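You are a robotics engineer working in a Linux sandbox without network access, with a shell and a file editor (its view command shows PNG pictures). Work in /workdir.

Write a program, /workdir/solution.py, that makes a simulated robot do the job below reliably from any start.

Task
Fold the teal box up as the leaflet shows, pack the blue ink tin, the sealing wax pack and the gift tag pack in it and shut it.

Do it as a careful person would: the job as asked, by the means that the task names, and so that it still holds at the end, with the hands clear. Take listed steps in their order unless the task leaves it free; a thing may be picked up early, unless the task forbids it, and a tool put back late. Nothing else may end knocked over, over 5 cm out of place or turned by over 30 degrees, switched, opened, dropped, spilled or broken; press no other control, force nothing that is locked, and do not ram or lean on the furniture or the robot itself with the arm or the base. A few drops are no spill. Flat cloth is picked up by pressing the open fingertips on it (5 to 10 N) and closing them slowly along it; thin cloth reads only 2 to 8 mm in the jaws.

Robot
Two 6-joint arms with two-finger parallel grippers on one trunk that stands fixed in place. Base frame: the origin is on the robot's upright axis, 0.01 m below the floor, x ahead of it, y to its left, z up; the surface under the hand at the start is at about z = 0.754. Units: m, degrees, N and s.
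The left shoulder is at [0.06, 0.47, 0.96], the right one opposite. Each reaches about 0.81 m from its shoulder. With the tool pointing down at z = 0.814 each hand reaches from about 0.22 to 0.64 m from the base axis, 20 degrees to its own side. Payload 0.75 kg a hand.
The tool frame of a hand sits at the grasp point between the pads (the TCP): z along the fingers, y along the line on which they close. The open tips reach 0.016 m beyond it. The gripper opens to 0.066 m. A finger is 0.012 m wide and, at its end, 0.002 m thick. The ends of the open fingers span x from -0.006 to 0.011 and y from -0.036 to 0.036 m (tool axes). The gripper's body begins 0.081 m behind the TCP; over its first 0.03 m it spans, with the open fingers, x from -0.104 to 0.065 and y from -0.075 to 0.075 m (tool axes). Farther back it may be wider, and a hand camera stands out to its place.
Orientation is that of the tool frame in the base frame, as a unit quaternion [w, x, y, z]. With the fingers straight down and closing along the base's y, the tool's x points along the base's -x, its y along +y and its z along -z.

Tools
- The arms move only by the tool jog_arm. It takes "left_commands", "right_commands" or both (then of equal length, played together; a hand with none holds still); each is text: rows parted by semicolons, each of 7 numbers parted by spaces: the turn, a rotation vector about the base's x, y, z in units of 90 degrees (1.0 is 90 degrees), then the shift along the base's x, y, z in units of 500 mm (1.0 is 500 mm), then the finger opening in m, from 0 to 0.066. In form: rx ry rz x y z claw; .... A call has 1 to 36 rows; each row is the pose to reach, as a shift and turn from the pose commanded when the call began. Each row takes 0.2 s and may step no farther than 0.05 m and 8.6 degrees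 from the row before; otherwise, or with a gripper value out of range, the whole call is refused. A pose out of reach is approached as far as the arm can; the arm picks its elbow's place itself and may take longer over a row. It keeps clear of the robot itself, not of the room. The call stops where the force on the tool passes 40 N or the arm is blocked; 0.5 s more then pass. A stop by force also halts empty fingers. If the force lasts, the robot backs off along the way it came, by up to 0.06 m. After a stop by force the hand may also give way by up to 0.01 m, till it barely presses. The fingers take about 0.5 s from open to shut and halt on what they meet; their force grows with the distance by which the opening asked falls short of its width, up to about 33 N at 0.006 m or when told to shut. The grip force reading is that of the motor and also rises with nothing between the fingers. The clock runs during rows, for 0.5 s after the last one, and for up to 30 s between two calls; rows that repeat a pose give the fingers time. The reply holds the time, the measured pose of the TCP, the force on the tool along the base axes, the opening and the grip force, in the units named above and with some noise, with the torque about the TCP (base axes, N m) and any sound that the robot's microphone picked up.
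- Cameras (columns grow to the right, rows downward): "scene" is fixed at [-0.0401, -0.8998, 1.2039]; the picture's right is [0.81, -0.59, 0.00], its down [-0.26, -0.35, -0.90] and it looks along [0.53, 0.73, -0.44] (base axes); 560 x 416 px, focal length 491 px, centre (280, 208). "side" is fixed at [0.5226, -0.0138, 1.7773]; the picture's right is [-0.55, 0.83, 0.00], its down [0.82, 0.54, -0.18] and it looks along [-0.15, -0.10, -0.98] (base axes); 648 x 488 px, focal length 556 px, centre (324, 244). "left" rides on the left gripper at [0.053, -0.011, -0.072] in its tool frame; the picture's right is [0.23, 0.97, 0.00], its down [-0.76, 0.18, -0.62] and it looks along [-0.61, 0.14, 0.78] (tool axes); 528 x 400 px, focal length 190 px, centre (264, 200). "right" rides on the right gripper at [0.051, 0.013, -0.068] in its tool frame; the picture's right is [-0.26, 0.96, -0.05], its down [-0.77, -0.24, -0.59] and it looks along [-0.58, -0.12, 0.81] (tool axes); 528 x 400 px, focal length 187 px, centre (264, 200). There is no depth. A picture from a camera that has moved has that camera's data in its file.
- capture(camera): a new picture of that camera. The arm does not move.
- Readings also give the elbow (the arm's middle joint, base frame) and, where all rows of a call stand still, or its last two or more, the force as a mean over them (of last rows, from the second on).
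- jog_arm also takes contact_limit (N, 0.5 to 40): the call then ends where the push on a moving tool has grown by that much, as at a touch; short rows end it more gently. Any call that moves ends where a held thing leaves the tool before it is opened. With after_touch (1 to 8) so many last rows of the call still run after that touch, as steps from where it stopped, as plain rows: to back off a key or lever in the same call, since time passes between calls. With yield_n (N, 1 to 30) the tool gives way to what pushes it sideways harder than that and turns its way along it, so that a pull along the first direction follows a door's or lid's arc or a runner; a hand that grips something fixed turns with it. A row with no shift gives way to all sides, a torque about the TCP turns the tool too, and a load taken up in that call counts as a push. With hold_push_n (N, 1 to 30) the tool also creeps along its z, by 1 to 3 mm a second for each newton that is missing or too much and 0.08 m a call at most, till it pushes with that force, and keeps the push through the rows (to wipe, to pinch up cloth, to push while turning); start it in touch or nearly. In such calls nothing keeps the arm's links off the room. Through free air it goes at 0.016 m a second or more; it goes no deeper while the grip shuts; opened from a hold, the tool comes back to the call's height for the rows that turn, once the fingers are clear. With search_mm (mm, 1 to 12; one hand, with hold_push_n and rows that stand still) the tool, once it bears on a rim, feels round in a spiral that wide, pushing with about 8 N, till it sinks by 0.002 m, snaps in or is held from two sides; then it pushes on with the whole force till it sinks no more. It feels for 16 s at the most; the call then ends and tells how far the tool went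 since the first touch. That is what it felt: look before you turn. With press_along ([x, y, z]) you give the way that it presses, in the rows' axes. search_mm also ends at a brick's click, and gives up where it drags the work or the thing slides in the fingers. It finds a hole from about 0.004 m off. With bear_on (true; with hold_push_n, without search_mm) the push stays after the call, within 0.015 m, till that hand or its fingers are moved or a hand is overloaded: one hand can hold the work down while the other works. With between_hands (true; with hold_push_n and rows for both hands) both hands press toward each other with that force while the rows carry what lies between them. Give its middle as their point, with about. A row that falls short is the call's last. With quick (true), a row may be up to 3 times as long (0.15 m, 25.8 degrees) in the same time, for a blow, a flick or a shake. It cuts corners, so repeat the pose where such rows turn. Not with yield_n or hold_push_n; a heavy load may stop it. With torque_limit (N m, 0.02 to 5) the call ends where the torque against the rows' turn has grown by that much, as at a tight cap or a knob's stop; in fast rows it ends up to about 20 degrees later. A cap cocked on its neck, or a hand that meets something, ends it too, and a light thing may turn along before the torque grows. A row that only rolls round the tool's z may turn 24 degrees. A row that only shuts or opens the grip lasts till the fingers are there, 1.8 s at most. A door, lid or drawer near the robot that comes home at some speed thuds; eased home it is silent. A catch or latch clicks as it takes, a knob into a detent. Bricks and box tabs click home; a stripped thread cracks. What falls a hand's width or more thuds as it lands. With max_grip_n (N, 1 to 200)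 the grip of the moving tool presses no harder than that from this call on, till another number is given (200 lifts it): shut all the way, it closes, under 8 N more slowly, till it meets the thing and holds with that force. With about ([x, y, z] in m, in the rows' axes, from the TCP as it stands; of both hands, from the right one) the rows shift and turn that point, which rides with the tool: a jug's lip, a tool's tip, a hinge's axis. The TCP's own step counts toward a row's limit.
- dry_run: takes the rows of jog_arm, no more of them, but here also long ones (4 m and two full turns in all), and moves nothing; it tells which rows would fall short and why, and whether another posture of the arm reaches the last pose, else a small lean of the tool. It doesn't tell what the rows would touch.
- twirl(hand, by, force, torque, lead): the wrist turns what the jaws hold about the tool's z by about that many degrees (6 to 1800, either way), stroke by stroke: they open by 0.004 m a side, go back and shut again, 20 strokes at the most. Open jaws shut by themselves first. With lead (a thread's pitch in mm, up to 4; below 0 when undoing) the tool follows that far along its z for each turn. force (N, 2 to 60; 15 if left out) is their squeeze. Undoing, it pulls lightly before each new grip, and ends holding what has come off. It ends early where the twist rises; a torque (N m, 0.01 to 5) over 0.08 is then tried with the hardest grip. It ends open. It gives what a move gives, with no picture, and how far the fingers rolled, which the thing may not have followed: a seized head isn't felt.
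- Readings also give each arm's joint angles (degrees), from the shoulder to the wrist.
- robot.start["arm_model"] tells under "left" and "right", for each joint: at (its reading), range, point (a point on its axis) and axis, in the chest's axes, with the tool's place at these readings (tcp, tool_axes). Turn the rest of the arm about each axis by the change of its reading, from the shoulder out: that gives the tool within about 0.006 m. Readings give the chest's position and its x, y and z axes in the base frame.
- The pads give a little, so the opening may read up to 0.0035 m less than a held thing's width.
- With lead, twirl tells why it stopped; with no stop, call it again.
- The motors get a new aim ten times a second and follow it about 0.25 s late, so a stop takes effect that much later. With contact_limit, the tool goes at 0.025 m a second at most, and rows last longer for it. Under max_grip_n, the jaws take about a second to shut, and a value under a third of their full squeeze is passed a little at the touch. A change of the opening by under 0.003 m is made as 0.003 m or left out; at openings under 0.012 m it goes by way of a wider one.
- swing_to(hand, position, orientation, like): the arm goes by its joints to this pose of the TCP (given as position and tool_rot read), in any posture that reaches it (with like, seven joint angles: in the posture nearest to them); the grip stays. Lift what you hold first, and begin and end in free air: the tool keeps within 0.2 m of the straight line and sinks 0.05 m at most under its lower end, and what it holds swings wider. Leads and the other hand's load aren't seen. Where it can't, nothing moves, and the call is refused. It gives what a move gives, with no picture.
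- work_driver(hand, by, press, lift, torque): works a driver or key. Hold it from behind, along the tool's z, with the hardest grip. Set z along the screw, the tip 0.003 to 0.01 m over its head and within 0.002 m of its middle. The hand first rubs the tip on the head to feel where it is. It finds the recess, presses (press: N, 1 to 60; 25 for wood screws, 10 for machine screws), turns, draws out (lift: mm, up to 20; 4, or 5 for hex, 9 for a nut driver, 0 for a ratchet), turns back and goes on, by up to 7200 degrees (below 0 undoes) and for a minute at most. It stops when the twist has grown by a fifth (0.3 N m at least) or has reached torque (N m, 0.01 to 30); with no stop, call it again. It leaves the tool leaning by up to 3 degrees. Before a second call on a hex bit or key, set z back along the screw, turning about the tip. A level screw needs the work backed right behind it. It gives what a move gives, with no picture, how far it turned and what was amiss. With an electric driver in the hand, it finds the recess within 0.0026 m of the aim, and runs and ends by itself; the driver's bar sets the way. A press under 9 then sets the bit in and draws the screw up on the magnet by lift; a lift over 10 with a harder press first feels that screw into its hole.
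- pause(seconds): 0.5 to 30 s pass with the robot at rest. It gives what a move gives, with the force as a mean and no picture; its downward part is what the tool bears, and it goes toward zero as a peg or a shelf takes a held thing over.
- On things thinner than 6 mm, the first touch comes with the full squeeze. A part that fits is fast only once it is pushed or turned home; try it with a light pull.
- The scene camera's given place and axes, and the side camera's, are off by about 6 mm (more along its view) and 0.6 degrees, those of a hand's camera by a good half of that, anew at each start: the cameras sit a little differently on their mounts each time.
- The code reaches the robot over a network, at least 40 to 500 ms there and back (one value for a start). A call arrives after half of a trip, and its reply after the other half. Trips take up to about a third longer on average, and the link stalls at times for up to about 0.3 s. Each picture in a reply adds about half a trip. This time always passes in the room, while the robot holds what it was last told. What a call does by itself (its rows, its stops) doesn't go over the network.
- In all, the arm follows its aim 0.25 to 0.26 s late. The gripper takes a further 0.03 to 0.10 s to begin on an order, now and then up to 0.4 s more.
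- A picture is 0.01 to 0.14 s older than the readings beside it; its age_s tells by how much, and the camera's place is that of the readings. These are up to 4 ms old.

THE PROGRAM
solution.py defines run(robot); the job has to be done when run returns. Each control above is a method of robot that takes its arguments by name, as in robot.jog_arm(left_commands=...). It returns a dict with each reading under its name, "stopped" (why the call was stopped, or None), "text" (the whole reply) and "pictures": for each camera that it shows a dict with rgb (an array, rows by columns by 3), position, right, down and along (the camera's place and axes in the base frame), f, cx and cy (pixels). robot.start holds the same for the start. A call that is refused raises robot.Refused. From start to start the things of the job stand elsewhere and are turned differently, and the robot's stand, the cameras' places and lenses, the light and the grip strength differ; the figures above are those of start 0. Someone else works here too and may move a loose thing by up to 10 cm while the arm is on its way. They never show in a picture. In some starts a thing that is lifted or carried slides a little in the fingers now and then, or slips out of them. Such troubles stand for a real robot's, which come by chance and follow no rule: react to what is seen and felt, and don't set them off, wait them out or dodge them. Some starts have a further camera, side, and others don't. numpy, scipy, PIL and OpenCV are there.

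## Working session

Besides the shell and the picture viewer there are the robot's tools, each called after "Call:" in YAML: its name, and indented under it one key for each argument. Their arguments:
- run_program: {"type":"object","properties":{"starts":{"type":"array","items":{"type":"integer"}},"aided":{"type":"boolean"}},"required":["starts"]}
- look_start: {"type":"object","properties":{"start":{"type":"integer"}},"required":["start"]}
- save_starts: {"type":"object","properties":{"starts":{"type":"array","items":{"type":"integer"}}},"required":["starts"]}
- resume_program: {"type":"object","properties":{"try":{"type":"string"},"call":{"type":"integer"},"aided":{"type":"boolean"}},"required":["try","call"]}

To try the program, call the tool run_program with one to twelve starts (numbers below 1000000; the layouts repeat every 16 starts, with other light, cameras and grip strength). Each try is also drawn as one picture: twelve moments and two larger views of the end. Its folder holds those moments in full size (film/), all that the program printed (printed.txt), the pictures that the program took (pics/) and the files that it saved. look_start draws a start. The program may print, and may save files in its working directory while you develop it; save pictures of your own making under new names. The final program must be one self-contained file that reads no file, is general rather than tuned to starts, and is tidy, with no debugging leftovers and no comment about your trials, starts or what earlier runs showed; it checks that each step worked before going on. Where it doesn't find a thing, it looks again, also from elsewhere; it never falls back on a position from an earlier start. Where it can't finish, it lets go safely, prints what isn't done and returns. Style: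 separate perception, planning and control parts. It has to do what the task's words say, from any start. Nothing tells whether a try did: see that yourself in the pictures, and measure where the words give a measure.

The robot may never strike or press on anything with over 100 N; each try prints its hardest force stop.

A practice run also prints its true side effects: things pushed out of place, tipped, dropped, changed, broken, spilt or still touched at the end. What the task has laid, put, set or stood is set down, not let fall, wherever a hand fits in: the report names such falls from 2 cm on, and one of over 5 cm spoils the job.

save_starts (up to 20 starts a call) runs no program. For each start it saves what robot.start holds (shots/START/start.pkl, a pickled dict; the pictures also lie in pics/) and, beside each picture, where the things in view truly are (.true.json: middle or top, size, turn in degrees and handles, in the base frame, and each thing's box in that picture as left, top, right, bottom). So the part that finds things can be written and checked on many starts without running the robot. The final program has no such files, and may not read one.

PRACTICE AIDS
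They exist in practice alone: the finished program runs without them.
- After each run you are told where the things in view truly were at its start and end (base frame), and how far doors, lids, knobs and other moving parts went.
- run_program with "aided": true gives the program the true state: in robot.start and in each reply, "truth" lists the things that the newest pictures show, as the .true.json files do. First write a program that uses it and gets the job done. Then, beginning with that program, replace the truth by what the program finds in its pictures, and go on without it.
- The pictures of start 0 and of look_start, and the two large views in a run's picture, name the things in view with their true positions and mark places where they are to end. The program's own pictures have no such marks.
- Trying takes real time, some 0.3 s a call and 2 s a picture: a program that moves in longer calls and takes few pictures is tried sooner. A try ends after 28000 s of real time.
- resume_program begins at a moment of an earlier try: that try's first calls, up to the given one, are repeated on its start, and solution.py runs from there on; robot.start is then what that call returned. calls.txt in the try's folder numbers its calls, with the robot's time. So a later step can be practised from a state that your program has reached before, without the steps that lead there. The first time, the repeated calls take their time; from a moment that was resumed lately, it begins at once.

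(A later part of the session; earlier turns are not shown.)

Call:
run_program:
  starts: [32,33,35,37,39,40,42,43,44,46,47]
  aided: true

```text
start 32: the program ran to its end; ended at 1941 s after 950 calls; force stops 7, the hardest at 40 N; side effects: none; picture: runs/076_start32/film.png
truly, at the start (base frame, m): teal box middle [0.377, -0.227, 0.756], turned 171.0 degrees; blue ink tin middle [0.506, 0.159, 0.768], turned 160.0 degrees; teal box inside top [0.377, -0.229, 0.757], turned 171.0 degrees; sealing wax pack middle [0.52, 0.08, 0.767], turned 17.0 degrees; gift tag pack middle [0.545, 0.0, 0.767], turned -176.0 degrees; teal box right side middle [0.258, -0.208, 0.756], turned to 0.0 degrees (shut 90.0, open 0.0); teal box right front ear middle [0.274, -0.102, 0.756], turned to -0.0 degrees (shut 90.0, open 0.0); teal box front wall middle [0.394, -0.12, 0.756], turned to -0.0 degrees (shut 90.0, open 0.0); teal box wall top middle [0.398, -0.09, 0.756], turned to -0.0 degrees (shut 90.0, open 0.0); teal box inner wall middle [0.403, -0.061, 0.756], turned to -0.0 degrees (shut 90.0, open 0.0); picking tray middle [0.528, 0.086, 0.761], turned -163.0 degrees; teal box right back ear middle [0.242, -0.315, 0.756], turned to 0.0 degrees (shut 90.0, open 0.0); teal box back wall middle [0.361, -0.334, 0.756], turned to -0.0 degrees (shut 90.0, open 0.0); teal box left side middle [0.496, -0.245, 0.756], turned to 0.0 degrees (shut 90.0, open 0.0); teal box left front ear middle [0.513, -0.139, 0.756], turned to -0.0 degrees (shut 90.0, open 0.0); teal box left back ear middle [0.48, -0.352, 0.756], turned to 0.0 degrees (shut 90.0, open 0.0)
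truly, at the end (base frame, m): teal box middle [0.369, -0.018, 0.756], turned 164.0 degrees; blue ink tin middle [0.347, 0.025, 0.767], turned 74.0 degrees; teal box inside top [0.369, -0.02, 0.757], turned 164.0 degrees; sealing wax pack middle [0.374, -0.047, 0.766], turned -23.0 degrees; gift tag pack middle [0.42, -0.003, 0.766], turned -112.0 degrees; teal box lid flap middle [0.349, -0.092, 0.968], turned to 6.5 degrees (shut 90.0, open 0.0); teal box lid middle [0.342, -0.114, 0.872], turned to 51.5 degrees (shut 90.0, open 0.0); teal box left lid wing middle [0.436, -0.119, 0.871], turned to 86.0 degrees (shut 90.0, open 0.0); teal box right lid wing middle [0.261, -0.07, 0.871], turned to 87.8 degrees (shut 90.0, open 0.0); teal box back wall middle [0.343, -0.113, 0.777], turned to 50.4 degrees (shut 90.0, open 0.0); teal box left back ear middle [0.411, -0.111, 0.783], turned to 89.5 degrees (shut 90.0, open 0.0); box leaflet middle [0.657, -0.383, 0.887], turned -105.0 degrees; teal box right front ear middle [0.328, 0.075, 0.783], turned to 89.6 degrees (shut 90.0, open 0.0); teal box right back ear middle [0.286, -0.075, 0.783], turned to 91.1 degrees (shut 90.0, open 0.0); teal box wall top middle [0.39, 0.058, 0.809], turned to 91.1 degrees (shut 90.0, open 0.0); teal box front wall middle [0.391, 0.061, 0.783], turned to 89.5 degrees (shut 90.0, open 0.0)
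truly, parts that move: teal box right side turns from 90 (shut) to 0 (open) degrees: 0 at the start, 0 to 140.5 on the way, 89.3 at the end; teal box right front ear turns from 90 (shut) to 0 (open) degrees: -0 at the start, -12.3 to 141.7 on the way, 89.6 at the end; teal box front wall turns from 90 (shut) to 0 (open) degrees: -0 at the start, -1.2 to 90.7 on the way, 89.5 at the end; teal box wall top turns from 90 (shut) to 0 (open) degrees: -0 at the start, -0.1 to 97.4 on the way, 91.1 at the end; teal box inner wall turns from 90 (shut) to 0 (open) degrees: -0 at the start, -0 to 109.7 on the way, 88.1 at the end; teal box right back ear turns from 90 (shut) to 0 (open) degrees: 0 at the start, -12.2 to 153.1 on the way, 91.1 at the end; teal box back wall turns from 90 (shut) to 0 (open) degrees: -0 at the start, -3.4 to 90.5 on the way, 50.4 at the end; teal box left side turns from 90 (shut) to 0 (open) degrees: 0 at the start, 0 to 147.5 on the way, 89.3 at the end
shut the lid |  limit at 40 N 
  949 met 0.81 moved -0 23 -3 err -0 2 0.7 BW 51/50 lid 51/52 LF 68/6

FAILED the lid doesn't stay shut

start 33: the program ran to its end; ended at 953 s after 400 calls; force stops 4, the hardest at 46 N; side effects: none; picture: runs/076_start33/film.png
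truly, at the start (base frame, m): teal box middle [0.333, -0.059, 0.753], turned -173.0 degrees; blue ink tin middle [0.344, 0.212, 0.765], turned 32.0 degrees; teal box inside top [0.333, -0.061, 0.755], turned -173.0 degrees; sealing wax pack middle [0.328, 0.29, 0.766], turned -6.0 degrees; gift tag pack middle [0.337, 0.364, 0.764], turned 171.0 degrees; teal box front wall middle [0.32, 0.048, 0.753], turned to -0.0 degrees (shut 90.0, open 0.0); teal box wall top middle [0.317, 0.078, 0.753], turned to -0.0 degrees (shut 90.0, open 0.0); teal box left side middle [0.453, -0.045, 0.753], turned to 0.0 degrees (shut 90.0, open 0.0); teal box left front ear middle [0.44, 0.062, 0.753], turned to -0.0 degrees (shut 90.0, open 0.0); teal box inner wall middle [0.313, 0.107, 0.753], turned to -0.0 degrees (shut 90.0, open 0.0); teal box right side middle [0.213, -0.073, 0.753], turned to 0.0 degrees (shut 90.0, open 0.0); teal box back wall middle [0.346, -0.167, 0.753], turned to -0.0 degrees (shut 90.0, open 0.0); teal box right front ear middle [0.201, 0.033, 0.753], turned to -0.0 degrees (shut 90.0, open 0.0); teal box left back ear middle [0.465, -0.152, 0.753], turned to 0.0 degrees (shut 90.0, open 0.0); teal box right back ear middle [0.226, -0.18, 0.753], turned to 0.0 degrees (shut 90.0, open 0.0); picking tray middle [0.342, 0.292, 0.758], turned -7.0 degrees
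truly, at the end (base frame, m): teal box middle [0.346, -0.078, 0.753], turned 180.0 degrees; blue ink tin middle [0.344, 0.212, 0.765], turned 32.0 degrees; teal box inside top [0.346, -0.08, 0.755], turned 180.0 degrees; sealing wax pack middle [0.328, 0.29, 0.766], turned -6.0 degrees; gift tag pack middle [0.337, 0.364, 0.764], turned 171.0 degrees; teal box lid flap middle [0.346, -0.388, 0.753], turned to 0.1 degrees (shut 90.0, open 0.0); picking tray middle [0.342, 0.292, 0.758], turned -7.0 degrees; teal box lid middle [0.346, -0.29, 0.753], turned to -0.0 degrees (shut 90.0, open 0.0); teal box right lid wing middle [0.236, -0.293, 0.753], turned to 0.2 degrees (shut 90.0, open 0.0); teal box left lid wing middle [0.456, -0.293, 0.753], turned to 0.4 degrees (shut 90.0, open 0.0); teal box right back ear middle [0.279, -0.156, 0.782], turned to 90.4 degrees (shut 90.0, open 0.0); teal box back wall middle [0.346, -0.187, 0.753], turned to 0.0 degrees (shut 90.0, open 0.0); teal box left back ear middle [0.412, -0.157, 0.781], turned to 89.6 degrees (shut 90.0, open 0.0); teal box right side middle [0.25, -0.078, 0.78], turned to 85.1 degrees (shut 90.0, open 0.0); teal box inner wall middle [0.346, 0.088, 0.762], turned to 1.1 degrees (shut 90.0, open 0.0); teal box left side middle [0.441, -0.079, 0.78], turned to 87.0 degrees (shut 90.0, open 0.0)
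truly, parts that move: teal box front wall turns from 90 (shut) to 0 (open) degrees: -0 at the start, -1.6 to 10 on the way, 0.9 at the end; teal box wall top turns from 90 (shut) to 0 (open) degrees: -0 at the start, -0.1 to 26.8 on the way, 12.7 at the end; teal box left side turns from 90 (shut) to 0 (open) degrees: 0 at the start, 0 to 146.7 on the way, 87 at the end; teal box left front ear turns from 90 (shut) to 0 (open) degrees: -0 at the start, -27.9 to 140.4 on the way, 82.9 at the end; teal box inner wall turns from 90 (shut) to 0 (open) degrees: -0 at the start, -0 to 4.7 on the way, 1.1 at the end; teal box right side turns from 90 (shut) to 0 (open) degrees: 0 at the start, 0 to 142.7 on the way, 85.1 at the end; teal box back wall turns from 90 (shut) to 0 (open) degrees: -0 at the start, -1.8 to 0.2 on the way, 0 at the end; teal box right front ear turns from 90 (shut) to 0 (open) degrees: -0 at the start, -31.6 to 0.1 on the way, -16 at the end
start the front wall |  1 0.0 NFE 96/-12
  398 met 0.70 moved -3 3 0 err -1 0 0.3 FW 3/1 NFE 96/-16

FAILED the front wall doesn't stay folded

start 35: the program ran to its end; ended at 2046 s after 1046 calls; force stops 2, the hardest at 40 N; side effects: none; picture: runs/076_start35/film.png
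truly, at the start (base frame, m): teal box middle [0.402, -0.086, 0.737], turned -164.0 degrees; blue ink tin middle [0.257, 0.215, 0.749], turned -42.0 degrees; teal box inside top [0.403, -0.088, 0.738], turned -164.0 degrees; sealing wax pack middle [0.343, 0.232, 0.749], turned 142.0 degrees; gift tag pack middle [0.414, 0.246, 0.748], turned -34.0 degrees; picking tray middle [0.327, 0.24, 0.741], turned -86.0 degrees; teal box right side middle [0.286, -0.12, 0.737], turned to 0.0 degrees (shut 90.0, open 0.0); teal box right front ear middle [0.256, -0.017, 0.737], turned to -0.0 degrees (shut 90.0, open 0.0); teal box front wall middle [0.371, 0.018, 0.737], turned to -0.0 degrees (shut 90.0, open 0.0); teal box right back ear middle [0.317, -0.223, 0.737], turned to 0.0 degrees (shut 90.0, open 0.0); teal box wall top middle [0.363, 0.046, 0.737], turned to -0.0 degrees (shut 90.0, open 0.0); teal box inner wall middle [0.355, 0.075, 0.737], turned to -0.0 degrees (shut 90.0, open 0.0); teal box back wall middle [0.433, -0.19, 0.737], turned to -0.0 degrees (shut 90.0, open 0.0); teal box left front ear middle [0.487, 0.051, 0.737], turned to -0.0 degrees (shut 90.0, open 0.0); teal box left side middle [0.518, -0.052, 0.737], turned to 0.0 degrees (shut 90.0, open 0.0); teal box right lid wing middle [0.357, -0.323, 0.737], turned to 0.0 degrees (shut 90.0, open 0.0)
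truly, at the end (base frame, m): teal box middle [0.431, 0.113, 0.737], turned 179.0 degrees; blue ink tin middle [0.392, 0.122, 0.748], turned 102.0 degrees; teal box inside top [0.431, 0.111, 0.738], turned 179.0 degrees; sealing wax pack middle [0.445, 0.067, 0.748], turned -172.0 degrees; gift tag pack middle [0.475, 0.129, 0.747], turned 95.0 degrees; picking tray middle [0.317, 0.274, 0.741], turned -83.0 degrees; teal box right front ear middle [0.369, 0.192, 0.763], turned to 89.6 degrees (shut 90.0, open 0.0); teal box wall top middle [0.433, 0.191, 0.79], turned to 91.5 degrees (shut 90.0, open 0.0); teal box front wall middle [0.433, 0.195, 0.763], turned to 89.5 degrees (shut 90.0, open 0.0); teal box inner wall middle [0.433, 0.187, 0.764], turned to 87.7 degrees (shut 90.0, open 0.0); teal box right side middle [0.338, 0.115, 0.763], turned to 91.4 degrees (shut 90.0, open 0.0); teal box left front ear middle [0.497, 0.19, 0.763], turned to 89.6 degrees (shut 90.0, open 0.0); desk calendar middle [0.648, 0.422, 0.83], turned 118.0 degrees; teal box lid flap middle [0.43, 0.031, 0.949], turned to 7.3 degrees (shut 90.0, open 0.0); teal box right lid wing middle [0.341, 0.033, 0.852], turned to 93.3 degrees (shut 90.0, open 0.0); teal box right back ear middle [0.365, 0.044, 0.763], turned to 105.8 degrees (shut 90.0, open 0.0)
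truly, parts that move: teal box right side turns from 90 (shut) to 0 (open) degrees: 0 at the start, 0 to 152.6 on the way, 91.4 at the end; teal box right front ear turns from 90 (shut) to 0 (open) degrees: -0 at the start, -48.1 to 142 on the way, 89.6 at the end; teal box front wall turns from 90 (shut) to 0 (open) degrees: -0 at the start, -1.6 to 90.7 on the way, 89.5 at the end; teal box right back ear turns from 90 (shut) to 0 (open) degrees: 0 at the start, -48 to 153 on the way, 105.8 at the end; teal box wall top turns from 90 (shut) to 0 (open) degrees: -0 at the start, -0.1 to 97.5 on the way, 91.5 at the end; teal box inner wall turns from 90 (shut) to 0 (open) degrees: -0 at the start, -0 to 109.9 on the way, 87.7 at the end; teal box back wall turns from 90 (shut) to 0 (open) degrees: -0 at the start, -2 to 91.3 on the way, 49.8 at the end; teal box left front ear turns from 90 (shut) to 0 (open) degrees: -0 at the start, -27.9 to 140.9 on the way, 89.6 at the end
shut the lid | et 0.80 moved 16 47 -2 err 1 -2 0.1 BW 50/50 lid 54/50 LF 44/7 nwing 86/93 NBE 90/106

FAILED the lid doesn't stay shut

start 37: the program ran to its end; ended at 1903 s after 945 calls; force stops 4, the hardest at 40 N; side effects: none; picture: runs/076_start37/film.png
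truly, at the start (base frame, m): teal box middle [0.326, 0.043, 0.744], turned -176.0 degrees; blue ink tin middle [0.216, 0.352, 0.755], turned 50.0 degrees; teal box inside top [0.326, 0.041, 0.745], turned -176.0 degrees; sealing wax pack middle [0.283, 0.338, 0.756], turned 83.0 degrees; gift tag pack middle [0.37, 0.342, 0.755], turned 6.0 degrees; teal box right side middle [0.206, 0.034, 0.744], turned to 0.0 degrees (shut 90.0, open 0.0); teal box back wall middle [0.334, -0.065, 0.744], turned to -0.0 degrees (shut 90.0, open 0.0); teal box right back ear middle [0.214, -0.073, 0.744], turned to 0.0 degrees (shut 90.0, open 0.0); teal box front wall middle [0.318, 0.151, 0.744], turned to -0.0 degrees (shut 90.0, open 0.0); teal box right front ear middle [0.198, 0.141, 0.744], turned to -0.0 degrees (shut 90.0, open 0.0); teal box wall top middle [0.316, 0.18, 0.744], turned to -0.0 degrees (shut 90.0, open 0.0); teal box left side middle [0.446, 0.052, 0.744], turned to 0.0 degrees (shut 90.0, open 0.0); teal box left back ear middle [0.454, -0.056, 0.744], turned to 0.0 degrees (shut 90.0, open 0.0); teal box inner wall middle [0.314, 0.21, 0.744], turned to -0.0 degrees (shut 90.0, open 0.0); teal box lid middle [0.342, -0.168, 0.744], turned to 0.0 degrees (shut 90.0, open 0.0); teal box right lid wing middle [0.232, -0.179, 0.744], turned to 0.0 degrees (shut 90.0, open 0.0)
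truly, at the end (base frame, m): teal box middle [0.412, 0.098, 0.744], turned -177.0 degrees; blue ink tin middle [0.38, 0.114, 0.754], turned 96.0 degrees; teal box inside top [0.412, 0.097, 0.745], turned -177.0 degrees; sealing wax pack middle [0.422, 0.067, 0.754], turned 17.0 degrees; gift tag pack middle [0.443, 0.131, 0.754], turned 101.0 degrees; picking tray middle [0.285, 0.349, 0.749], turned -86.0 degrees; teal box wall top middle [0.409, 0.177, 0.797], turned to 90.8 degrees (shut 90.0, open 0.0); teal box right front ear middle [0.345, 0.174, 0.77], turned to 89.6 degrees (shut 90.0, open 0.0); teal box front wall middle [0.409, 0.18, 0.77], turned to 89.5 degrees (shut 90.0, open 0.0); teal box inner wall middle [0.409, 0.173, 0.771], turned to 88.4 degrees (shut 90.0, open 0.0); teal box left front ear middle [0.473, 0.179, 0.77], turned to 89.6 degrees (shut 90.0, open 0.0); teal box right side middle [0.319, 0.094, 0.77], turned to 91.4 degrees (shut 90.0, open 0.0); teal box lid flap middle [0.416, 0.028, 0.955], turned to -5.3 degrees (shut 90.0, open 0.0); teal box right lid wing middle [0.326, 0.021, 0.857], turned to 89.9 degrees (shut 90.0, open 0.0); teal box left side middle [0.506, 0.102, 0.77], turned to 91.4 degrees (shut 90.0, open 0.0); box leaflet middle [0.62, 0.154, 0.875], turned -84.0 degrees
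truly, parts that move: teal box right side turns from 90 (shut) to 0 (open) degrees: 0 at the start, 0 to 144.5 on the way, 91.4 at the end; teal box back wall turns from 90 (shut) to 0 (open) degrees: -0 at the start, -2.8 to 90.5 on the way, 52 at the end; teal box right back ear turns from 90 (shut) to 0 (open) degrees: 0 at the start, -23 to 154.7 on the way, 92 at the end; teal box front wall turns from 90 (shut) to 0 (open) degrees: -0 at the start, -1.7 to 90.5 on the way, 89.5 at the end; teal box right front ear turns from 90 (shut) to 0 (open) degrees: -0 at the start, -23.1 to 141.2 on the way, 89.6 at the end; teal box wall top turns from 90 (shut) to 0 (open) degrees: -0 at the start, -0.1 to 97.6 on the way, 90.8 at the end; teal box left side turns from 90 (shut) to 0 (open) degrees: 0 at the start, 0 to 142 on the way, 91.4 at the end; teal box left back ear turns from 90 (shut) to 0 (open) degrees: 0 at the start, -18.3 to 151 on the way, 89.8 at the end
shut the lid | 55 g0 F 6 2 -4
  944 met 0.81 moved 16 42 -3 err -0 7 0.7 BW 48/52 lid 56/53 LF 21/-5

FAILED the lid doesn't stay shut

start 39: the program ran to its end; ended at 1550 s after 778 calls; force stops 1, the hardest at 40 N; side effects: none; picture: runs/076_start39/film.png
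truly, at the start (base frame, m): teal box middle [0.454, -0.203, 0.75], turned 173.0 degrees; blue ink tin middle [0.536, 0.053, 0.762], turned -168.0 degrees; teal box inside top [0.453, -0.205, 0.752], turned 173.0 degrees; sealing wax pack middle [0.526, 0.166, 0.763], turned 176.0 degrees; gift tag pack middle [0.509, 0.238, 0.762], turned -3.0 degrees; teal box right side middle [0.334, -0.188, 0.75], turned to 0.0 degrees (shut 90.0, open 0.0); teal box right back ear middle [0.321, -0.295, 0.75], turned to 0.0 degrees (shut 90.0, open 0.0); teal box back wall middle [0.44, -0.311, 0.75], turned to -0.0 degrees (shut 90.0, open 0.0); teal box right front ear middle [0.347, -0.082, 0.75], turned to -0.0 degrees (shut 90.0, open 0.0); picking tray middle [0.518, 0.139, 0.755], turned 6.0 degrees; teal box front wall middle [0.467, -0.096, 0.75], turned to -0.0 degrees (shut 90.0, open 0.0); teal box inner wall middle [0.474, -0.037, 0.75], turned to -0.0 degrees (shut 90.0, open 0.0); teal box wall top middle [0.471, -0.066, 0.75], turned to -0.0 degrees (shut 90.0, open 0.0); teal box right lid wing middle [0.318, -0.403, 0.75], turned to 0.0 degrees (shut 90.0, open 0.0); teal box lid middle [0.428, -0.413, 0.75], turned to 0.0 degrees (shut 90.0, open 0.0); teal box left side middle [0.573, -0.218, 0.75], turned to 0.0 degrees (shut 90.0, open 0.0)
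truly, at the end (base frame, m): teal box middle [0.386, -0.073, 0.75], turned 174.0 degrees; blue ink tin middle [0.353, -0.057, 0.761], turned 84.0 degrees; teal box inside top [0.386, -0.075, 0.752], turned 174.0 degrees; sealing wax pack middle [0.386, -0.13, 0.762], turned 173.0 degrees; gift tag pack middle [0.423, -0.06, 0.761], turned -92.0 degrees; teal box right back ear middle [0.314, -0.144, 0.777], turned to 89.5 degrees (shut 90.0, open 0.0); teal box back wall middle [0.378, -0.155, 0.777], turned to 87.6 degrees (shut 90.0, open 0.0); teal box left back ear middle [0.442, -0.158, 0.777], turned to 89.5 degrees (shut 90.0, open 0.0); teal box lid middle [0.386, -0.08, 0.804], turned to 92.1 degrees (shut 90.0, open 0.0); teal box right lid wing middle [0.298, -0.068, 0.783], turned to 93.2 degrees (shut 90.0, open 0.0); teal box right side middle [0.293, -0.063, 0.777], turned to 89.9 degrees (shut 90.0, open 0.0); picking tray middle [0.519, 0.144, 0.755], turned 5.0 degrees; teal box left lid wing middle [0.473, -0.086, 0.783], turned to 95.2 degrees (shut 90.0, open 0.0); teal box left side middle [0.48, -0.083, 0.777], turned to 89.9 degrees (shut 90.0, open 0.0)
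truly, parts that move: teal box right side turns from 90 (shut) to 0 (open) degrees: 0 at the start, 0 to 151.5 on the way, 89.9 at the end; teal box right back ear turns from 90 (shut) to 0 (open) degrees: 0 at the start, -46.6 to 153.8 on the way, 89.5 at the end; teal box back wall turns from 90 (shut) to 0 (open) degrees: -0 at the start, -1.7 to 90.5 on the way, 87.6 at the end; teal box right front ear turns from 90 (shut) to 0 (open) degrees: -0 at the start, -46.6 to 142.1 on the way, 89.6 at the end; teal box front wall turns from 90 (shut) to 0 (open) degrees: -0 at the start, -2.7 to 90.5 on the way, 89.5 at the end; teal box inner wall turns from 90 (shut) to 0 (open) degrees: -0 at the start, -0 to 110 on the way, 85.5 at the end; teal box wall top turns from 90 (shut) to 0 (open) degrees: -0 at the start, -0.1 to 98.4 on the way, 93.7 at the end; teal box right lid wing turns from 90 (shut) to 0 (open) degrees: 0 at the start, 0 to 157.9 on the way, 93.2 at the end
shut the lid | r e 0 0 0 w56 g0 F 5 2 -3
  776 met 0.87 moved -0 11 -1 err -1 3 0.5 BW 88/88 lid 92/92 LF 90/88
MARK call 777 t 1546.7

start 40: the program ran to its end; ended at 1997 s after 979 calls; force stops 5, the hardest at 40 N; side effects: none; picture: runs/076_start40/film.png
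truly, at the start (base frame, m): teal box middle [0.396, -0.152, 0.744], turned -171.0 degrees; blue ink tin middle [0.536, 0.102, 0.756], turned 77.0 degrees; teal box inside top [0.397, -0.153, 0.746], turned -171.0 degrees; sealing wax pack middle [0.481, 0.188, 0.756], turned -142.0 degrees; gift tag pack middle [0.46, 0.256, 0.756], turned 52.0 degrees; teal box right side middle [0.277, -0.171, 0.744], turned to 0.0 degrees (shut 90.0, open 0.0); teal box right front ear middle [0.26, -0.065, 0.744], turned to -0.0 degrees (shut 90.0, open 0.0); teal box front wall middle [0.379, -0.045, 0.744], turned to -0.0 degrees (shut 90.0, open 0.0); teal box wall top middle [0.375, -0.015, 0.744], turned to -0.0 degrees (shut 90.0, open 0.0); teal box right back ear middle [0.294, -0.277, 0.744], turned to 0.0 degrees (shut 90.0, open 0.0); teal box inner wall middle [0.37, 0.014, 0.744], turned to -0.0 degrees (shut 90.0, open 0.0); teal box back wall middle [0.413, -0.259, 0.744], turned to -0.0 degrees (shut 90.0, open 0.0); teal box left side middle [0.515, -0.133, 0.744], turned to 0.0 degrees (shut 90.0, open 0.0); teal box left front ear middle [0.498, -0.026, 0.744], turned to -0.0 degrees (shut 90.0, open 0.0); picking tray middle [0.485, 0.175, 0.749], turned 26.0 degrees; teal box left back ear middle [0.532, -0.239, 0.744], turned to 0.0 degrees (shut 90.0, open 0.0)
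truly, at the end (base frame, m): teal box middle [0.446, -0.027, 0.744], turned 163.0 degrees; blue ink tin middle [0.417, 0.002, 0.755], turned 74.0 degrees; teal box inside top [0.446, -0.029, 0.746], turned 163.0 degrees; sealing wax pack middle [0.443, -0.07, 0.755], turned -17.0 degrees; gift tag pack middle [0.49, -0.017, 0.755], turned 73.0 degrees; teal box lid flap middle [0.426, -0.095, 0.955], turned to 6.1 degrees (shut 90.0, open 0.0); teal box lid middle [0.418, -0.12, 0.86], turned to 52.7 degrees (shut 90.0, open 0.0); teal box right lid wing middle [0.337, -0.074, 0.858], turned to 84.9 degrees (shut 90.0, open 0.0); teal box left lid wing middle [0.508, -0.125, 0.858], turned to 94.8 degrees (shut 90.0, open 0.0); picking tray middle [0.49, 0.202, 0.749], turned 27.0 degrees; teal box back wall middle [0.418, -0.121, 0.765], turned to 51.0 degrees (shut 90.0, open 0.0); teal box right back ear middle [0.362, -0.082, 0.771], turned to 91.8 degrees (shut 90.0, open 0.0); teal box left back ear middle [0.485, -0.12, 0.77], turned to 89.9 degrees (shut 90.0, open 0.0); teal box right front ear middle [0.407, 0.067, 0.771], turned to 89.6 degrees (shut 90.0, open 0.0); teal box wall top middle [0.469, 0.048, 0.797], turned to 90.6 degrees (shut 90.0, open 0.0); lotion bottle middle [0.685, 0.329, 0.829], turned -127.0 degrees
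truly, parts that move: teal box right side turns from 90 (shut) to 0 (open) degrees: 0 at the start, 0 to 147.8 on the way, 89.3 at the end; teal box right front ear turns from 90 (shut) to 0 (open) degrees: -0 at the start, -35.9 to 141.1 on the way, 89.6 at the end; teal box front wall turns from 90 (shut) to 0 (open) degrees: -0 at the start, -1.9 to 90.7 on the way, 89.5 at the end; teal box wall top turns from 90 (shut) to 0 (open) degrees: -0 at the start, -0.2 to 97.3 on the way, 90.6 at the end; teal box right back ear turns from 90 (shut) to 0 (open) degrees: 0 at the start, -35.8 to 154.3 on the way, 91.8 at the end; teal box inner wall turns from 90 (shut) to 0 (open) degrees: -0 at the start, -0 to 109.7 on the way, 88.7 at the end; teal box back wall turns from 90 (shut) to 0 (open) degrees: -0 at the start, -1.8 to 90.5 on the way, 51 at the end; teal box left side turns from 90 (shut) to 0 (open) degrees: 0 at the start, 0 to 147.6 on the way, 91.3 at the end
shut the lid | lid 59/53 LF 46/6
  978 met 0.77 moved 8 36 -3 err 1 4 0.1 BW 48/51 lid 56/53 LF 45/6

FAILED the lid doesn't stay shut

start 42: the program ran to its end; ended at 1371 s after 671 calls; force stops 3, the hardest at 43 N; side effects: none; picture: runs/076_start42/film.png
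truly, at the start (base frame, m): teal box middle [0.377, -0.246, 0.746], turned 176.0 degrees; blue ink tin middle [0.42, 0.008, 0.757], turned -63.0 degrees; teal box inside top [0.377, -0.248, 0.748], turned 176.0 degrees; sealing wax pack middle [0.436, 0.101, 0.757], turned -63.0 degrees; gift tag pack middle [0.483, 0.195, 0.758], turned 155.0 degrees; teal box front wall middle [0.385, -0.138, 0.746], turned to -0.0 degrees (shut 90.0, open 0.0); teal box right front ear middle [0.265, -0.13, 0.746], turned to -0.0 degrees (shut 90.0, open 0.0); teal box wall top middle [0.387, -0.109, 0.746], turned to -0.0 degrees (shut 90.0, open 0.0); picking tray middle [0.449, 0.101, 0.751], turned -27.0 degrees; teal box inner wall middle [0.389, -0.079, 0.746], turned to -0.0 degrees (shut 90.0, open 0.0); teal box right side middle [0.257, -0.238, 0.746], turned to 0.0 degrees (shut 90.0, open 0.0); teal box left front ear middle [0.505, -0.148, 0.746], turned to -0.0 degrees (shut 90.0, open 0.0); teal box left side middle [0.498, -0.255, 0.746], turned to 0.0 degrees (shut 90.0, open 0.0); teal box right back ear middle [0.249, -0.345, 0.746], turned to 0.0 degrees (shut 90.0, open 0.0); teal box back wall middle [0.369, -0.354, 0.746], turned to -0.0 degrees (shut 90.0, open 0.0); teal box left back ear middle [0.49, -0.362, 0.746], turned to 0.0 degrees (shut 90.0, open 0.0)
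truly, at the end (base frame, m): teal box middle [0.441, -0.173, 0.746], turned -178.0 degrees; blue ink tin middle [0.42, 0.026, 0.757], turned -62.0 degrees; teal box inside top [0.441, -0.175, 0.748], turned -178.0 degrees; sealing wax pack middle [0.435, 0.116, 0.757], turned -63.0 degrees; gift tag pack middle [0.483, 0.209, 0.758], turned 155.0 degrees; teal box right lid wing middle [0.359, -0.39, 0.767], turned to 93.1 degrees (shut 90.0, open 0.0); teal box right back ear middle [0.379, -0.253, 0.773], turned to 90.1 degrees (shut 90.0, open 0.0); teal box lid middle [0.447, -0.384, 0.746], turned to 0.0 degrees (shut 90.0, open 0.0); teal box lid flap middle [0.45, -0.479, 0.758], turned to 33.2 degrees (shut 90.0, open 0.0); teal box back wall middle [0.444, -0.282, 0.746], turned to -0.0 degrees (shut 90.0, open 0.0); teal box right side middle [0.347, -0.176, 0.773], turned to 90.7 degrees (shut 90.0, open 0.0); teal box left lid wing middle [0.535, -0.385, 0.767], turned to 95.8 degrees (shut 90.0, open 0.0); teal box left back ear middle [0.508, -0.25, 0.773], turned to 89.8 degrees (shut 90.0, open 0.0); teal box right front ear middle [0.374, -0.097, 0.773], turned to 89.6 degrees (shut 90.0, open 0.0); teal box wall top middle [0.438, -0.095, 0.799], turned to 90.4 degrees (shut 90.0, open 0.0); teal box left side middle [0.535, -0.17, 0.773], turned to 89.4 degrees (shut 90.0, open 0.0)
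truly, parts that move: teal box front wall turns from 90 (shut) to 0 (open) degrees: -0 at the start, -2.2 to 91 on the way, 89.5 at the end; teal box right front ear turns from 90 (shut) to 0 (open) degrees: -0 at the start, -14.6 to 142.3 on the way, 89.6 at the end; teal box wall top turns from 90 (shut) to 0 (open) degrees: -0 at the start, -0.1 to 90.5 on the way, 90.4 at the end; teal box inner wall turns from 90 (shut) to 0 (open) degrees: -0 at the start, -0 to 110.9 on the way, 88.8 at the end; teal box right side turns from 90 (shut) to 0 (open) degrees: 0 at the start, 0 to 141.8 on the way, 90.7 at the end; teal box left front ear turns from 90 (shut) to 0 (open) degrees: -0 at the start, -23.7 to 141.9 on the way, 89.6 at the end; teal box left side turns from 90 (shut) to 0 (open) degrees: 0 at the start, 0 to 144.8 on the way, 89.4 at the end; teal box right back ear turns from 90 (shut) to 0 (open) degrees: 0 at the start, -14.6 to 153.3 on the way, 90.1 at the end
fold the back wall up | F 6 -6 -4
  670 met 0.66 moved 2 2 0 err -1 -0 -1.1 BW -1/-0 lid 1/0 LF 25/33

FAILED the back wall doesn't stay folded

start 43: the program ran to its end; ended at 2164 s after 1028 calls; force stops 6, the hardest at 43 N; side effects: none; picture: runs/076_start43/film.png
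truly, at the start (base frame, m): teal box middle [0.323, -0.219, 0.74], turned -178.0 degrees; blue ink tin middle [0.389, 0.219, 0.752], turned -14.0 degrees; teal box inside top [0.323, -0.221, 0.742], turned -178.0 degrees; sealing wax pack middle [0.378, 0.134, 0.752], turned 149.0 degrees; gift tag pack middle [0.356, 0.044, 0.752], turned 42.0 degrees; teal box left side middle [0.443, -0.216, 0.74], turned to 0.0 degrees (shut 90.0, open 0.0); teal box front wall middle [0.319, -0.111, 0.74], turned to -0.0 degrees (shut 90.0, open 0.0); teal box back wall middle [0.326, -0.328, 0.74], turned to -0.0 degrees (shut 90.0, open 0.0); teal box left front ear middle [0.44, -0.108, 0.74], turned to -0.0 degrees (shut 90.0, open 0.0); teal box wall top middle [0.318, -0.081, 0.74], turned to -0.0 degrees (shut 90.0, open 0.0); teal box left back ear middle [0.447, -0.323, 0.74], turned to 0.0 degrees (shut 90.0, open 0.0); box leaflet middle [0.573, -0.361, 0.872], turned -87.0 degrees; teal box right side middle [0.202, -0.223, 0.74], turned to 0.0 degrees (shut 90.0, open 0.0); teal box inner wall middle [0.318, -0.052, 0.74], turned to -0.0 degrees (shut 90.0, open 0.0); picking tray middle [0.378, 0.134, 0.745], turned 179.0 degrees; teal box right front ear middle [0.199, -0.116, 0.74], turned to -0.0 degrees (shut 90.0, open 0.0)
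truly, at the end (base frame, m): teal box middle [0.316, -0.086, 0.74], turned 173.0 degrees; blue ink tin middle [0.284, -0.064, 0.751], turned 83.0 degrees; teal box inside top [0.315, -0.088, 0.742], turned 173.0 degrees; sealing wax pack middle [0.322, -0.133, 0.751], turned 173.0 degrees; gift tag pack middle [0.355, -0.073, 0.751], turned 83.0 degrees; teal box lid flap middle [0.308, -0.153, 0.95], turned to 5.6 degrees (shut 90.0, open 0.0); teal box lid middle [0.304, -0.181, 0.856], turned to 53.4 degrees (shut 90.0, open 0.0); teal box left lid wing middle [0.395, -0.17, 0.854], turned to 91.0 degrees (shut 90.0, open 0.0); teal box right lid wing middle [0.22, -0.15, 0.854], turned to 95.4 degrees (shut 90.0, open 0.0); teal box back wall middle [0.304, -0.184, 0.761], turned to 51.6 degrees (shut 90.0, open 0.0); teal box left back ear middle [0.371, -0.172, 0.767], turned to 90.1 degrees (shut 90.0, open 0.0); box leaflet middle [0.599, -0.368, 0.872], turned -93.0 degrees; teal box right back ear middle [0.242, -0.156, 0.767], turned to 91.8 degrees (shut 90.0, open 0.0); picking tray middle [0.381, 0.146, 0.745], turned 177.0 degrees; teal box left side middle [0.409, -0.097, 0.767], turned to 89.6 degrees (shut 90.0, open 0.0); teal box right side middle [0.222, -0.076, 0.767], turned to 90.3 degrees (shut 90.0, open 0.0)
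truly, parts that move: teal box left side turns from 90 (shut) to 0 (open) degrees: 0 at the start, 0 to 141.4 on the way, 89.6 at the end; teal box front wall turns from 90 (shut) to 0 (open) degrees: -0 at the start, -3 to 90.4 on the way, 89.5 at the end; teal box back wall turns from 90 (shut) to 0 (open) degrees: -0 at the start, -1.7 to 90.5 on the way, 51.6 at the end; teal box left front ear turns from 90 (shut) to 0 (open) degrees: -0 at the start, -14 to 141.6 on the way, 89.6 at the end; teal box wall top turns from 90 (shut) to 0 (open) degrees: -0 at the start, -0.1 to 97.7 on the way, 93.5 at the end; teal box left back ear turns from 90 (shut) to 0 (open) degrees: 0 at the start, -13.9 to 151.3 on the way, 90.1 at the end; teal box right side turns from 90 (shut) to 0 (open) degrees: 0 at the start, 0 to 144.6 on the way, 90.3 at the end; teal box inner wall turns from 90 (shut) to 0 (open) degrees: -0 at the start, -0 to 109.5 on the way, 85.8 at the end
shut the lid |  limit at 40 N 
  1027 met 0.84 moved 4 18 -1 err -3 1 0.2 BW 51/52 lid 54/53 LF 65/6

FAILED the lid doesn't stay shut

start 44: the program ran to its end; ended at 1596 s after 788 calls; force stops 0; side effects: none; picture: runs/076_start44/film.png
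truly, at the start (base frame, m): teal box middle [0.487, -0.076, 0.744], turned -171.0 degrees; blue ink tin middle [0.481, 0.382, 0.756], turned -6.0 degrees; teal box inside top [0.488, -0.078, 0.746], turned -171.0 degrees; sealing wax pack middle [0.515, 0.318, 0.755], turned -175.0 degrees; gift tag pack middle [0.491, 0.237, 0.755], turned 157.0 degrees; picking tray middle [0.501, 0.322, 0.749], turned -176.0 degrees; teal box inner wall middle [0.461, 0.089, 0.744], turned to -0.0 degrees (shut 90.0, open 0.0); teal box right front ear middle [0.351, 0.011, 0.744], turned to -0.0 degrees (shut 90.0, open 0.0); teal box right side middle [0.368, -0.095, 0.744], turned to 0.0 degrees (shut 90.0, open 0.0); teal box wall top middle [0.465, 0.06, 0.744], turned to -0.0 degrees (shut 90.0, open 0.0); teal box front wall middle [0.47, 0.031, 0.744], turned to -0.0 degrees (shut 90.0, open 0.0); teal box right back ear middle [0.385, -0.202, 0.744], turned to 0.0 degrees (shut 90.0, open 0.0); teal box left front ear middle [0.589, 0.049, 0.744], turned to -0.0 degrees (shut 90.0, open 0.0); brewer water tank middle [0.742, 0.416, 0.843], turned 54.0 degrees; teal box back wall middle [0.505, -0.183, 0.744], turned to -0.0 degrees (shut 90.0, open 0.0); teal box right lid wing middle [0.413, -0.306, 0.744], turned to 0.0 degrees (shut 90.0, open 0.0)
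truly, at the end (base frame, m): teal box middle [0.434, 0.022, 0.744], turned -177.0 degrees; blue ink tin middle [0.396, 0.032, 0.755], turned 93.0 degrees; teal box inside top [0.434, 0.021, 0.746], turned -177.0 degrees; sealing wax pack middle [0.445, -0.027, 0.754], turned 3.0 degrees; gift tag pack middle [0.466, 0.044, 0.754], turned -87.0 degrees; picking tray middle [0.501, 0.322, 0.749], turned -176.0 degrees; teal box wall top middle [0.429, 0.101, 0.797], turned to 94.2 degrees (shut 90.0, open 0.0); teal box front wall middle [0.429, 0.104, 0.771], turned to 89.5 degrees (shut 90.0, open 0.0); teal box inner wall middle [0.43, 0.097, 0.771], turned to 85.1 degrees (shut 90.0, open 0.0); teal box lid flap middle [0.43, 0.093, 0.774], turned to 87.1 degrees (shut 90.0, open 0.0); teal box left front ear middle [0.494, 0.105, 0.771], turned to 89.6 degrees (shut 90.0, open 0.0); teal box right back ear middle [0.374, -0.06, 0.771], turned to 89.5 degrees (shut 90.0, open 0.0); teal box back wall middle [0.439, -0.06, 0.771], turned to 87.7 degrees (shut 90.0, open 0.0)
truly, parts that move: teal box inner wall turns from 90 (shut) to 0 (open) degrees: -0 at the start, -0 to 108.5 on the way, 85.1 at the end; teal box right front ear turns from 90 (shut) to 0 (open) degrees: -0 at the start, -20.4 to 140.7 on the way, 89.6 at the end; teal box right side turns from 90 (shut) to 0 (open) degrees: 0 at the start, 0 to 143.5 on the way, 90 at the end; teal box wall top turns from 90 (shut) to 0 (open) degrees: -0 at the start, -0.2 to 98.3 on the way, 94.2 at the end; teal box front wall turns from 90 (shut) to 0 (open) degrees: -0 at the start, -1.4 to 90.7 on the way, 89.5 at the end; teal box right back ear turns from 90 (shut) to 0 (open) degrees: 0 at the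 start, -20.4 to 154.7 on the way, 89.5 at the end; teal box left front ear turns from 90 (shut) to 0 (open) degrees: -0 at the start, -27.8 to 141.6 on the way, 89.6 at the end; teal box back wall turns from 90 (shut) to 0 (open) degrees: -0 at the start, -2.4 to 90.5 on the way, 87.7 at the end
shut the lid |  r e -1 0 0 w56 g0 F 7 2 -3
  786 met 0.74 moved 2 6 -1 err -3 3 0.2 BW 88/88 lid 92/93 LF 90/87
MARK call 787 t 1592.4

start 46: the program ran to its end; ended at 1994 s after 964 calls; force stops 3, the hardest at 40 N; side effects: none; picture: runs/076_start46/film.png
truly, at the start (base frame, m): teal box middle [0.393, -0.114, 0.753], turned 177.0 degrees; blue ink tin middle [0.44, 0.197, 0.765], turned 164.0 degrees; teal box inside top [0.393, -0.116, 0.755], turned 177.0 degrees; sealing wax pack middle [0.513, 0.197, 0.765], turned -92.0 degrees; gift tag pack middle [0.596, 0.165, 0.764], turned -107.0 degrees; teal box right side middle [0.272, -0.108, 0.753], turned to 0.0 degrees (shut 90.0, open 0.0); teal box right back ear middle [0.267, -0.216, 0.753], turned to 0.0 degrees (shut 90.0, open 0.0); teal box back wall middle [0.388, -0.222, 0.753], turned to -0.0 degrees (shut 90.0, open 0.0); teal box inner wall middle [0.4, 0.054, 0.753], turned to -0.0 degrees (shut 90.0, open 0.0); teal box wall top middle [0.399, 0.024, 0.753], turned to -0.0 degrees (shut 90.0, open 0.0); teal box right front ear middle [0.277, -0.001, 0.753], turned to -0.0 degrees (shut 90.0, open 0.0); teal box front wall middle [0.398, -0.006, 0.753], turned to -0.0 degrees (shut 90.0, open 0.0); teal box left side middle [0.513, -0.119, 0.753], turned to 0.0 degrees (shut 90.0, open 0.0); picking tray middle [0.517, 0.175, 0.758], turned -106.0 degrees;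 teal box right lid wing middle [0.273, -0.323, 0.753], turned to 0.0 degrees (shut 90.0, open 0.0); teal box lid middle [0.383, -0.325, 0.753], turned to 0.0 degrees (shut 90.0, open 0.0)
truly, at the end (base frame, m): teal box middle [0.429, 0.068, 0.753], turned 165.0 degrees; blue ink tin middle [0.399, 0.089, 0.764], turned 79.0 degrees; teal box inside top [0.429, 0.066, 0.755], turned 165.0 degrees; sealing wax pack middle [0.431, 0.028, 0.764], turned 168.0 degrees; gift tag pack middle [0.472, 0.084, 0.763], turned -105.0 degrees; teal box right front ear middle [0.388, 0.161, 0.779], turned to 89.6 degrees (shut 90.0, open 0.0); teal box wall top middle [0.45, 0.144, 0.806], turned to 87.9 degrees (shut 90.0, open 0.0); teal box front wall middle [0.451, 0.147, 0.78], turned to 89.5 degrees (shut 90.0, open 0.0); teal box inner wall middle [0.449, 0.14, 0.78], turned to 91.3 degrees (shut 90.0, open 0.0); teal box right side middle [0.339, 0.093, 0.78], turned to 91.4 degrees (shut 90.0, open 0.0); picking tray middle [0.538, 0.209, 0.758], turned -110.0 degrees; box leaflet middle [0.65, -0.281, 0.884], turned -96.0 degrees; teal box right lid wing middle [0.325, 0.021, 0.867], turned to 95.2 degrees (shut 90.0, open 0.0); teal box lid middle [0.404, -0.022, 0.869], turned to 53.7 degrees (shut 90.0, open 0.0); teal box lid flap middle [0.41, 0.0, 0.964], turned to -6.6 degrees (shut 90.0, open 0.0); teal box left front ear middle [0.513, 0.126, 0.78], turned to 89.6 degrees (shut 90.0, open 0.0)
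truly, parts that move: teal box right side turns from 90 (shut) to 0 (open) degrees: 0 at the start, 0 to 143 on the way, 91.4 at the end; teal box right back ear turns from 90 (shut) to 0 (open) degrees: 0 at the start, -19.2 to 154.9 on the way, 92.2 at the end; teal box back wall turns from 90 (shut) to 0 (open) degrees: -0 at the start, -3.1 to 90.5 on the way, 51.8 at the end; teal box inner wall turns from 90 (shut) to 0 (open) degrees: -0 at the start, -0 to 121.3 on the way, 91.3 at the end; teal box wall top turns from 90 (shut) to 0 (open) degrees: -0 at the start, -0.1 to 89.3 on the way, 87.9 at the end; teal box right front ear turns from 90 (shut) to 0 (open) degrees: -0 at the start, -19.2 to 141.1 on the way, 89.6 at the end; teal box front wall turns from 90 (shut) to 0 (open) degrees: -0 at the start, -2.1 to 91.5 on the way, 89.5 at the end; teal box left side turns from 90 (shut) to 0 (open) degrees: 0 at the start, 0 to 141.3 on the way, 89.1 at the end
shut the lid | w55 g0 F 3 5 -4
  963 met 0.74 moved 6 40 -2 err 5 6 -0.3 BW 48/52 lid 58/54 LF 44/-7

FAILED the lid doesn't stay shut

start 47: the program ran to its end; ended at 2086 s after 922 calls; force stops 6, the hardest at 40 N; side effects: none; picture: runs/076_start47/film.png
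truly, at the start (base frame, m): teal box middle [0.361, -0.152, 0.754], turned 168.0 degrees; blue ink tin middle [0.455, 0.283, 0.765], turned 53.0 degrees; teal box inside top [0.361, -0.153, 0.755], turned 168.0 degrees; sealing wax pack middle [0.445, 0.186, 0.765], turned -13.0 degrees; gift tag pack middle [0.422, 0.103, 0.765], turned 16.0 degrees; picking tray middle [0.438, 0.206, 0.758], turned -8.0 degrees; teal box inner wall middle [0.397, 0.012, 0.754], turned to -0.0 degrees (shut 90.0, open 0.0); teal box wall top middle [0.391, -0.017, 0.754], turned to -0.0 degrees (shut 90.0, open 0.0); teal box right front ear middle [0.267, -0.021, 0.754], turned to -0.0 degrees (shut 90.0, open 0.0); teal box front wall middle [0.384, -0.046, 0.754], turned to -0.0 degrees (shut 90.0, open 0.0); teal box right side middle [0.244, -0.126, 0.754], turned to 0.0 degrees (shut 90.0, open 0.0); teal box right back ear middle [0.221, -0.231, 0.754], turned to 0.0 degrees (shut 90.0, open 0.0); teal box left front ear middle [0.502, -0.072, 0.754], turned to -0.0 degrees (shut 90.0, open 0.0); teal box back wall middle [0.338, -0.258, 0.754], turned to -0.0 degrees (shut 90.0, open 0.0); teal box left side middle [0.479, -0.177, 0.754], turned to 0.0 degrees (shut 90.0, open 0.0); teal box right lid wing middle [0.208, -0.338, 0.754], turned to 0.0 degrees (shut 90.0, open 0.0)
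truly, at the end (base frame, m): teal box middle [0.319, 0.007, 0.754], turned 165.0 degrees; blue ink tin middle [0.292, 0.052, 0.764], turned -105.0 degrees; teal box inside top [0.319, 0.005, 0.755], turned 165.0 degrees; sealing wax pack middle [0.314, -0.029, 0.764], turned -17.0 degrees; gift tag pack middle [0.356, 0.021, 0.764], turned -106.0 degrees; teal box lid flap middle [0.3, -0.064, 0.964], turned to 6.0 degrees (shut 90.0, open 0.0); picking tray middle [0.443, 0.218, 0.758], turned -9.0 degrees; teal box lid middle [0.293, -0.088, 0.869], turned to 52.9 degrees (shut 90.0, open 0.0); teal box left lid wing middle [0.387, -0.092, 0.868], turned to 85.6 degrees (shut 90.0, open 0.0); box leaflet middle [0.606, -0.294, 0.885], turned -110.0 degrees; teal box wall top middle [0.34, 0.083, 0.807], turned to 92.0 degrees (shut 90.0, open 0.0); teal box right front ear middle [0.277, 0.099, 0.781], turned to 89.6 degrees (shut 90.0, open 0.0); teal box front wall middle [0.341, 0.086, 0.78], turned to 89.5 degrees (shut 90.0, open 0.0); teal box inner wall middle [0.339, 0.079, 0.78], turned to 87.3 degrees (shut 90.0, open 0.0); teal box back wall middle [0.293, -0.088, 0.774], turned to 50.2 degrees (shut 90.0, open 0.0); teal box right lid wing middle [0.211, -0.044, 0.868], turned to 85.5 degrees (shut 90.0, open 0.0)
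truly, parts that move: teal box inner wall turns from 90 (shut) to 0 (open) degrees: -0 at the start, -0 to 109.8 on the way, 87.3 at the end; teal box wall top turns from 90 (shut) to 0 (open) degrees: -0 at the start, -0.2 to 97.6 on the way, 92 at the end; teal box right front ear turns from 90 (shut) to 0 (open) degrees: -0 at the start, -22.4 to 141.1 on the way, 89.6 at the end; teal box front wall turns from 90 (shut) to 0 (open) degrees: -0 at the start, -1.6 to 90.4 on the way, 89.5 at the end; teal box right side turns from 90 (shut) to 0 (open) degrees: 0 at the start, 0 to 144.2 on the way, 89.4 at the end; teal box right back ear turns from 90 (shut) to 0 (open) degrees: 0 at the start, -22.4 to 151 on the way, 90 at the end; teal box left front ear turns from 90 (shut) to 0 (open) degrees: -0 at the start, -24.7 to 141.9 on the way, 89.6 at the end; teal box back wall turns from 90 (shut) to 0 (open) degrees: -0 at the start, -6.4 to 90.5 on the way, 50.2 at the end
shut the lid | s limit at 40 N 
  921 met 0.77 moved -2 8 -2 err -2 3 0.6 BW 53/50 lid 50/53 LF 66/6

FAILED the lid doesn't stay shut
```

```bash
cd /workdir; ./sum 076
```

```text
076_start32 fb:0|s:12+1s L5 !2|fbe:1+1s|nbe:1|ffe:1|nfe:1+1s|sfw:1|lfw:1+1s|lw:12+4s !2|lf:4 !2|bw:1+1s|pbit:1|pswp:1+1s|pgtp:2|sl:8+3s !7 => the lid doesn't stay shut 1517.4
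076_start33 fb:0|s:11+3s L-26 !1|fbe:1|nbe:1|ffe:1+1s|nfe:0|sfw:6+3s !4 => the front wall doesn't stay folded 608.0
076_start35 fb:0|s:11+2s L-43 !6|fbe:1+1s|nbe:1|ffe:1+1s|nfe:1+1s|sfw:1|lfw:1+1s !1|lw:11+1s L7 !3|lf:4 !1|bw:1+1s|pbit:1 !2|pswp:1+1s|pgtp:1|sl:8+2s !2 => the lid doesn't stay shut 1485.4
076_start37 fb:0|s:11+3s L-31 !1|fbe:1|nbe:1|ffe:1+1s|nfe:1+1s|sfw:1|lfw:1+1s|lw:11+3s !3|lf:4 !1|bw:1+1s|pbit:1 L2|pswp:1+1s|pgtp:1|sl:7+4s L7 !4 => the lid doesn't stay shut 1408.2
076_start39 fb:0|s:14+1s !3|fbe:1+1s|nbe:1|ffe:1+1s|nfe:1+1s|sfw:1|lfw:1+1s|lw:11+3s !1|lf:4+1s !1|bw:1+1s|pbit:1+1s|pswp:1+1s|pgtp:1+1s|sl:1 L7 => ok 1546.7
076_start40 fb:0|s:12+3s !3|fbe:1|nbe:1+1s|ffe:1+1s|nfe:1+1s|sfw:1|lfw:1+1s !1|lw:11+2s !1|lf:5+1s !2|bw:1+1s|pbit:1|pswp:1+1s|pgtp:1|sl:7+5s L7 !5 => the lid doesn't stay shut 1484.0
076_start42 fb:0|s:11+2s L-4 !2|fbe:1+1s|nbe:1|ffe:1|nfe:1+1s L1|sfw:1+1s|lfw:1+1s|lw:11+4s !2|lf:4 !1|bw:2+2s !1 => the back wall doesn't stay folded 1168.7
076_start43 fb:0|s:13+6s L-39 !3|fbe:1+1s|nbe:1+1s|ffe:1|nfe:1 L0|sfw:1|lfw:1+1s L6 !2|lw:12+5s L5|lf:4 !1|bw:1|pbit:1|pswp:2+1s|pgtp:1|sl:7+4s L7 !7 => the lid doesn't stay shut 1694.2
076_start44 fb:0|s:10+7s L-67|fbe:1|nbe:1+1s|ffe:1+1s|nfe:1+1s|sfw:1+1s|lfw:1+1s L6|lw:10+3s !2|lf:4 !2|bw:1+1s|pbit:1+1s|pswp:1+1s !1|pgtp:1|sl:1 => ok 1592.4
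076_start46 fb:0|s:12+5s L5 !2|fbe:1|nbe:1+1s|ffe:1+1s|nfe:1+1s|sfw:1|lfw:1+1s|lw:11+3s !2|lf:4 !2|bw:1+1s|pbit:1|pswp:1+1s|pgtp:1|sl:6+2s !3 => the lid doesn't stay shut 1535.9
076_start47 fb:0|s:14+2s L-3 !5|fbe:1|nbe:1|ffe:1+1s|nfe:1|sfw:1|lfw:1+1s !1|lw:12+4s !2|lf:4+3s !1|bw:1+1s|pbit:1|pswp:1+1s|pgtp:1|sl:6+1s L7 !5 => the lid doesn't stay shut 1688.5
```

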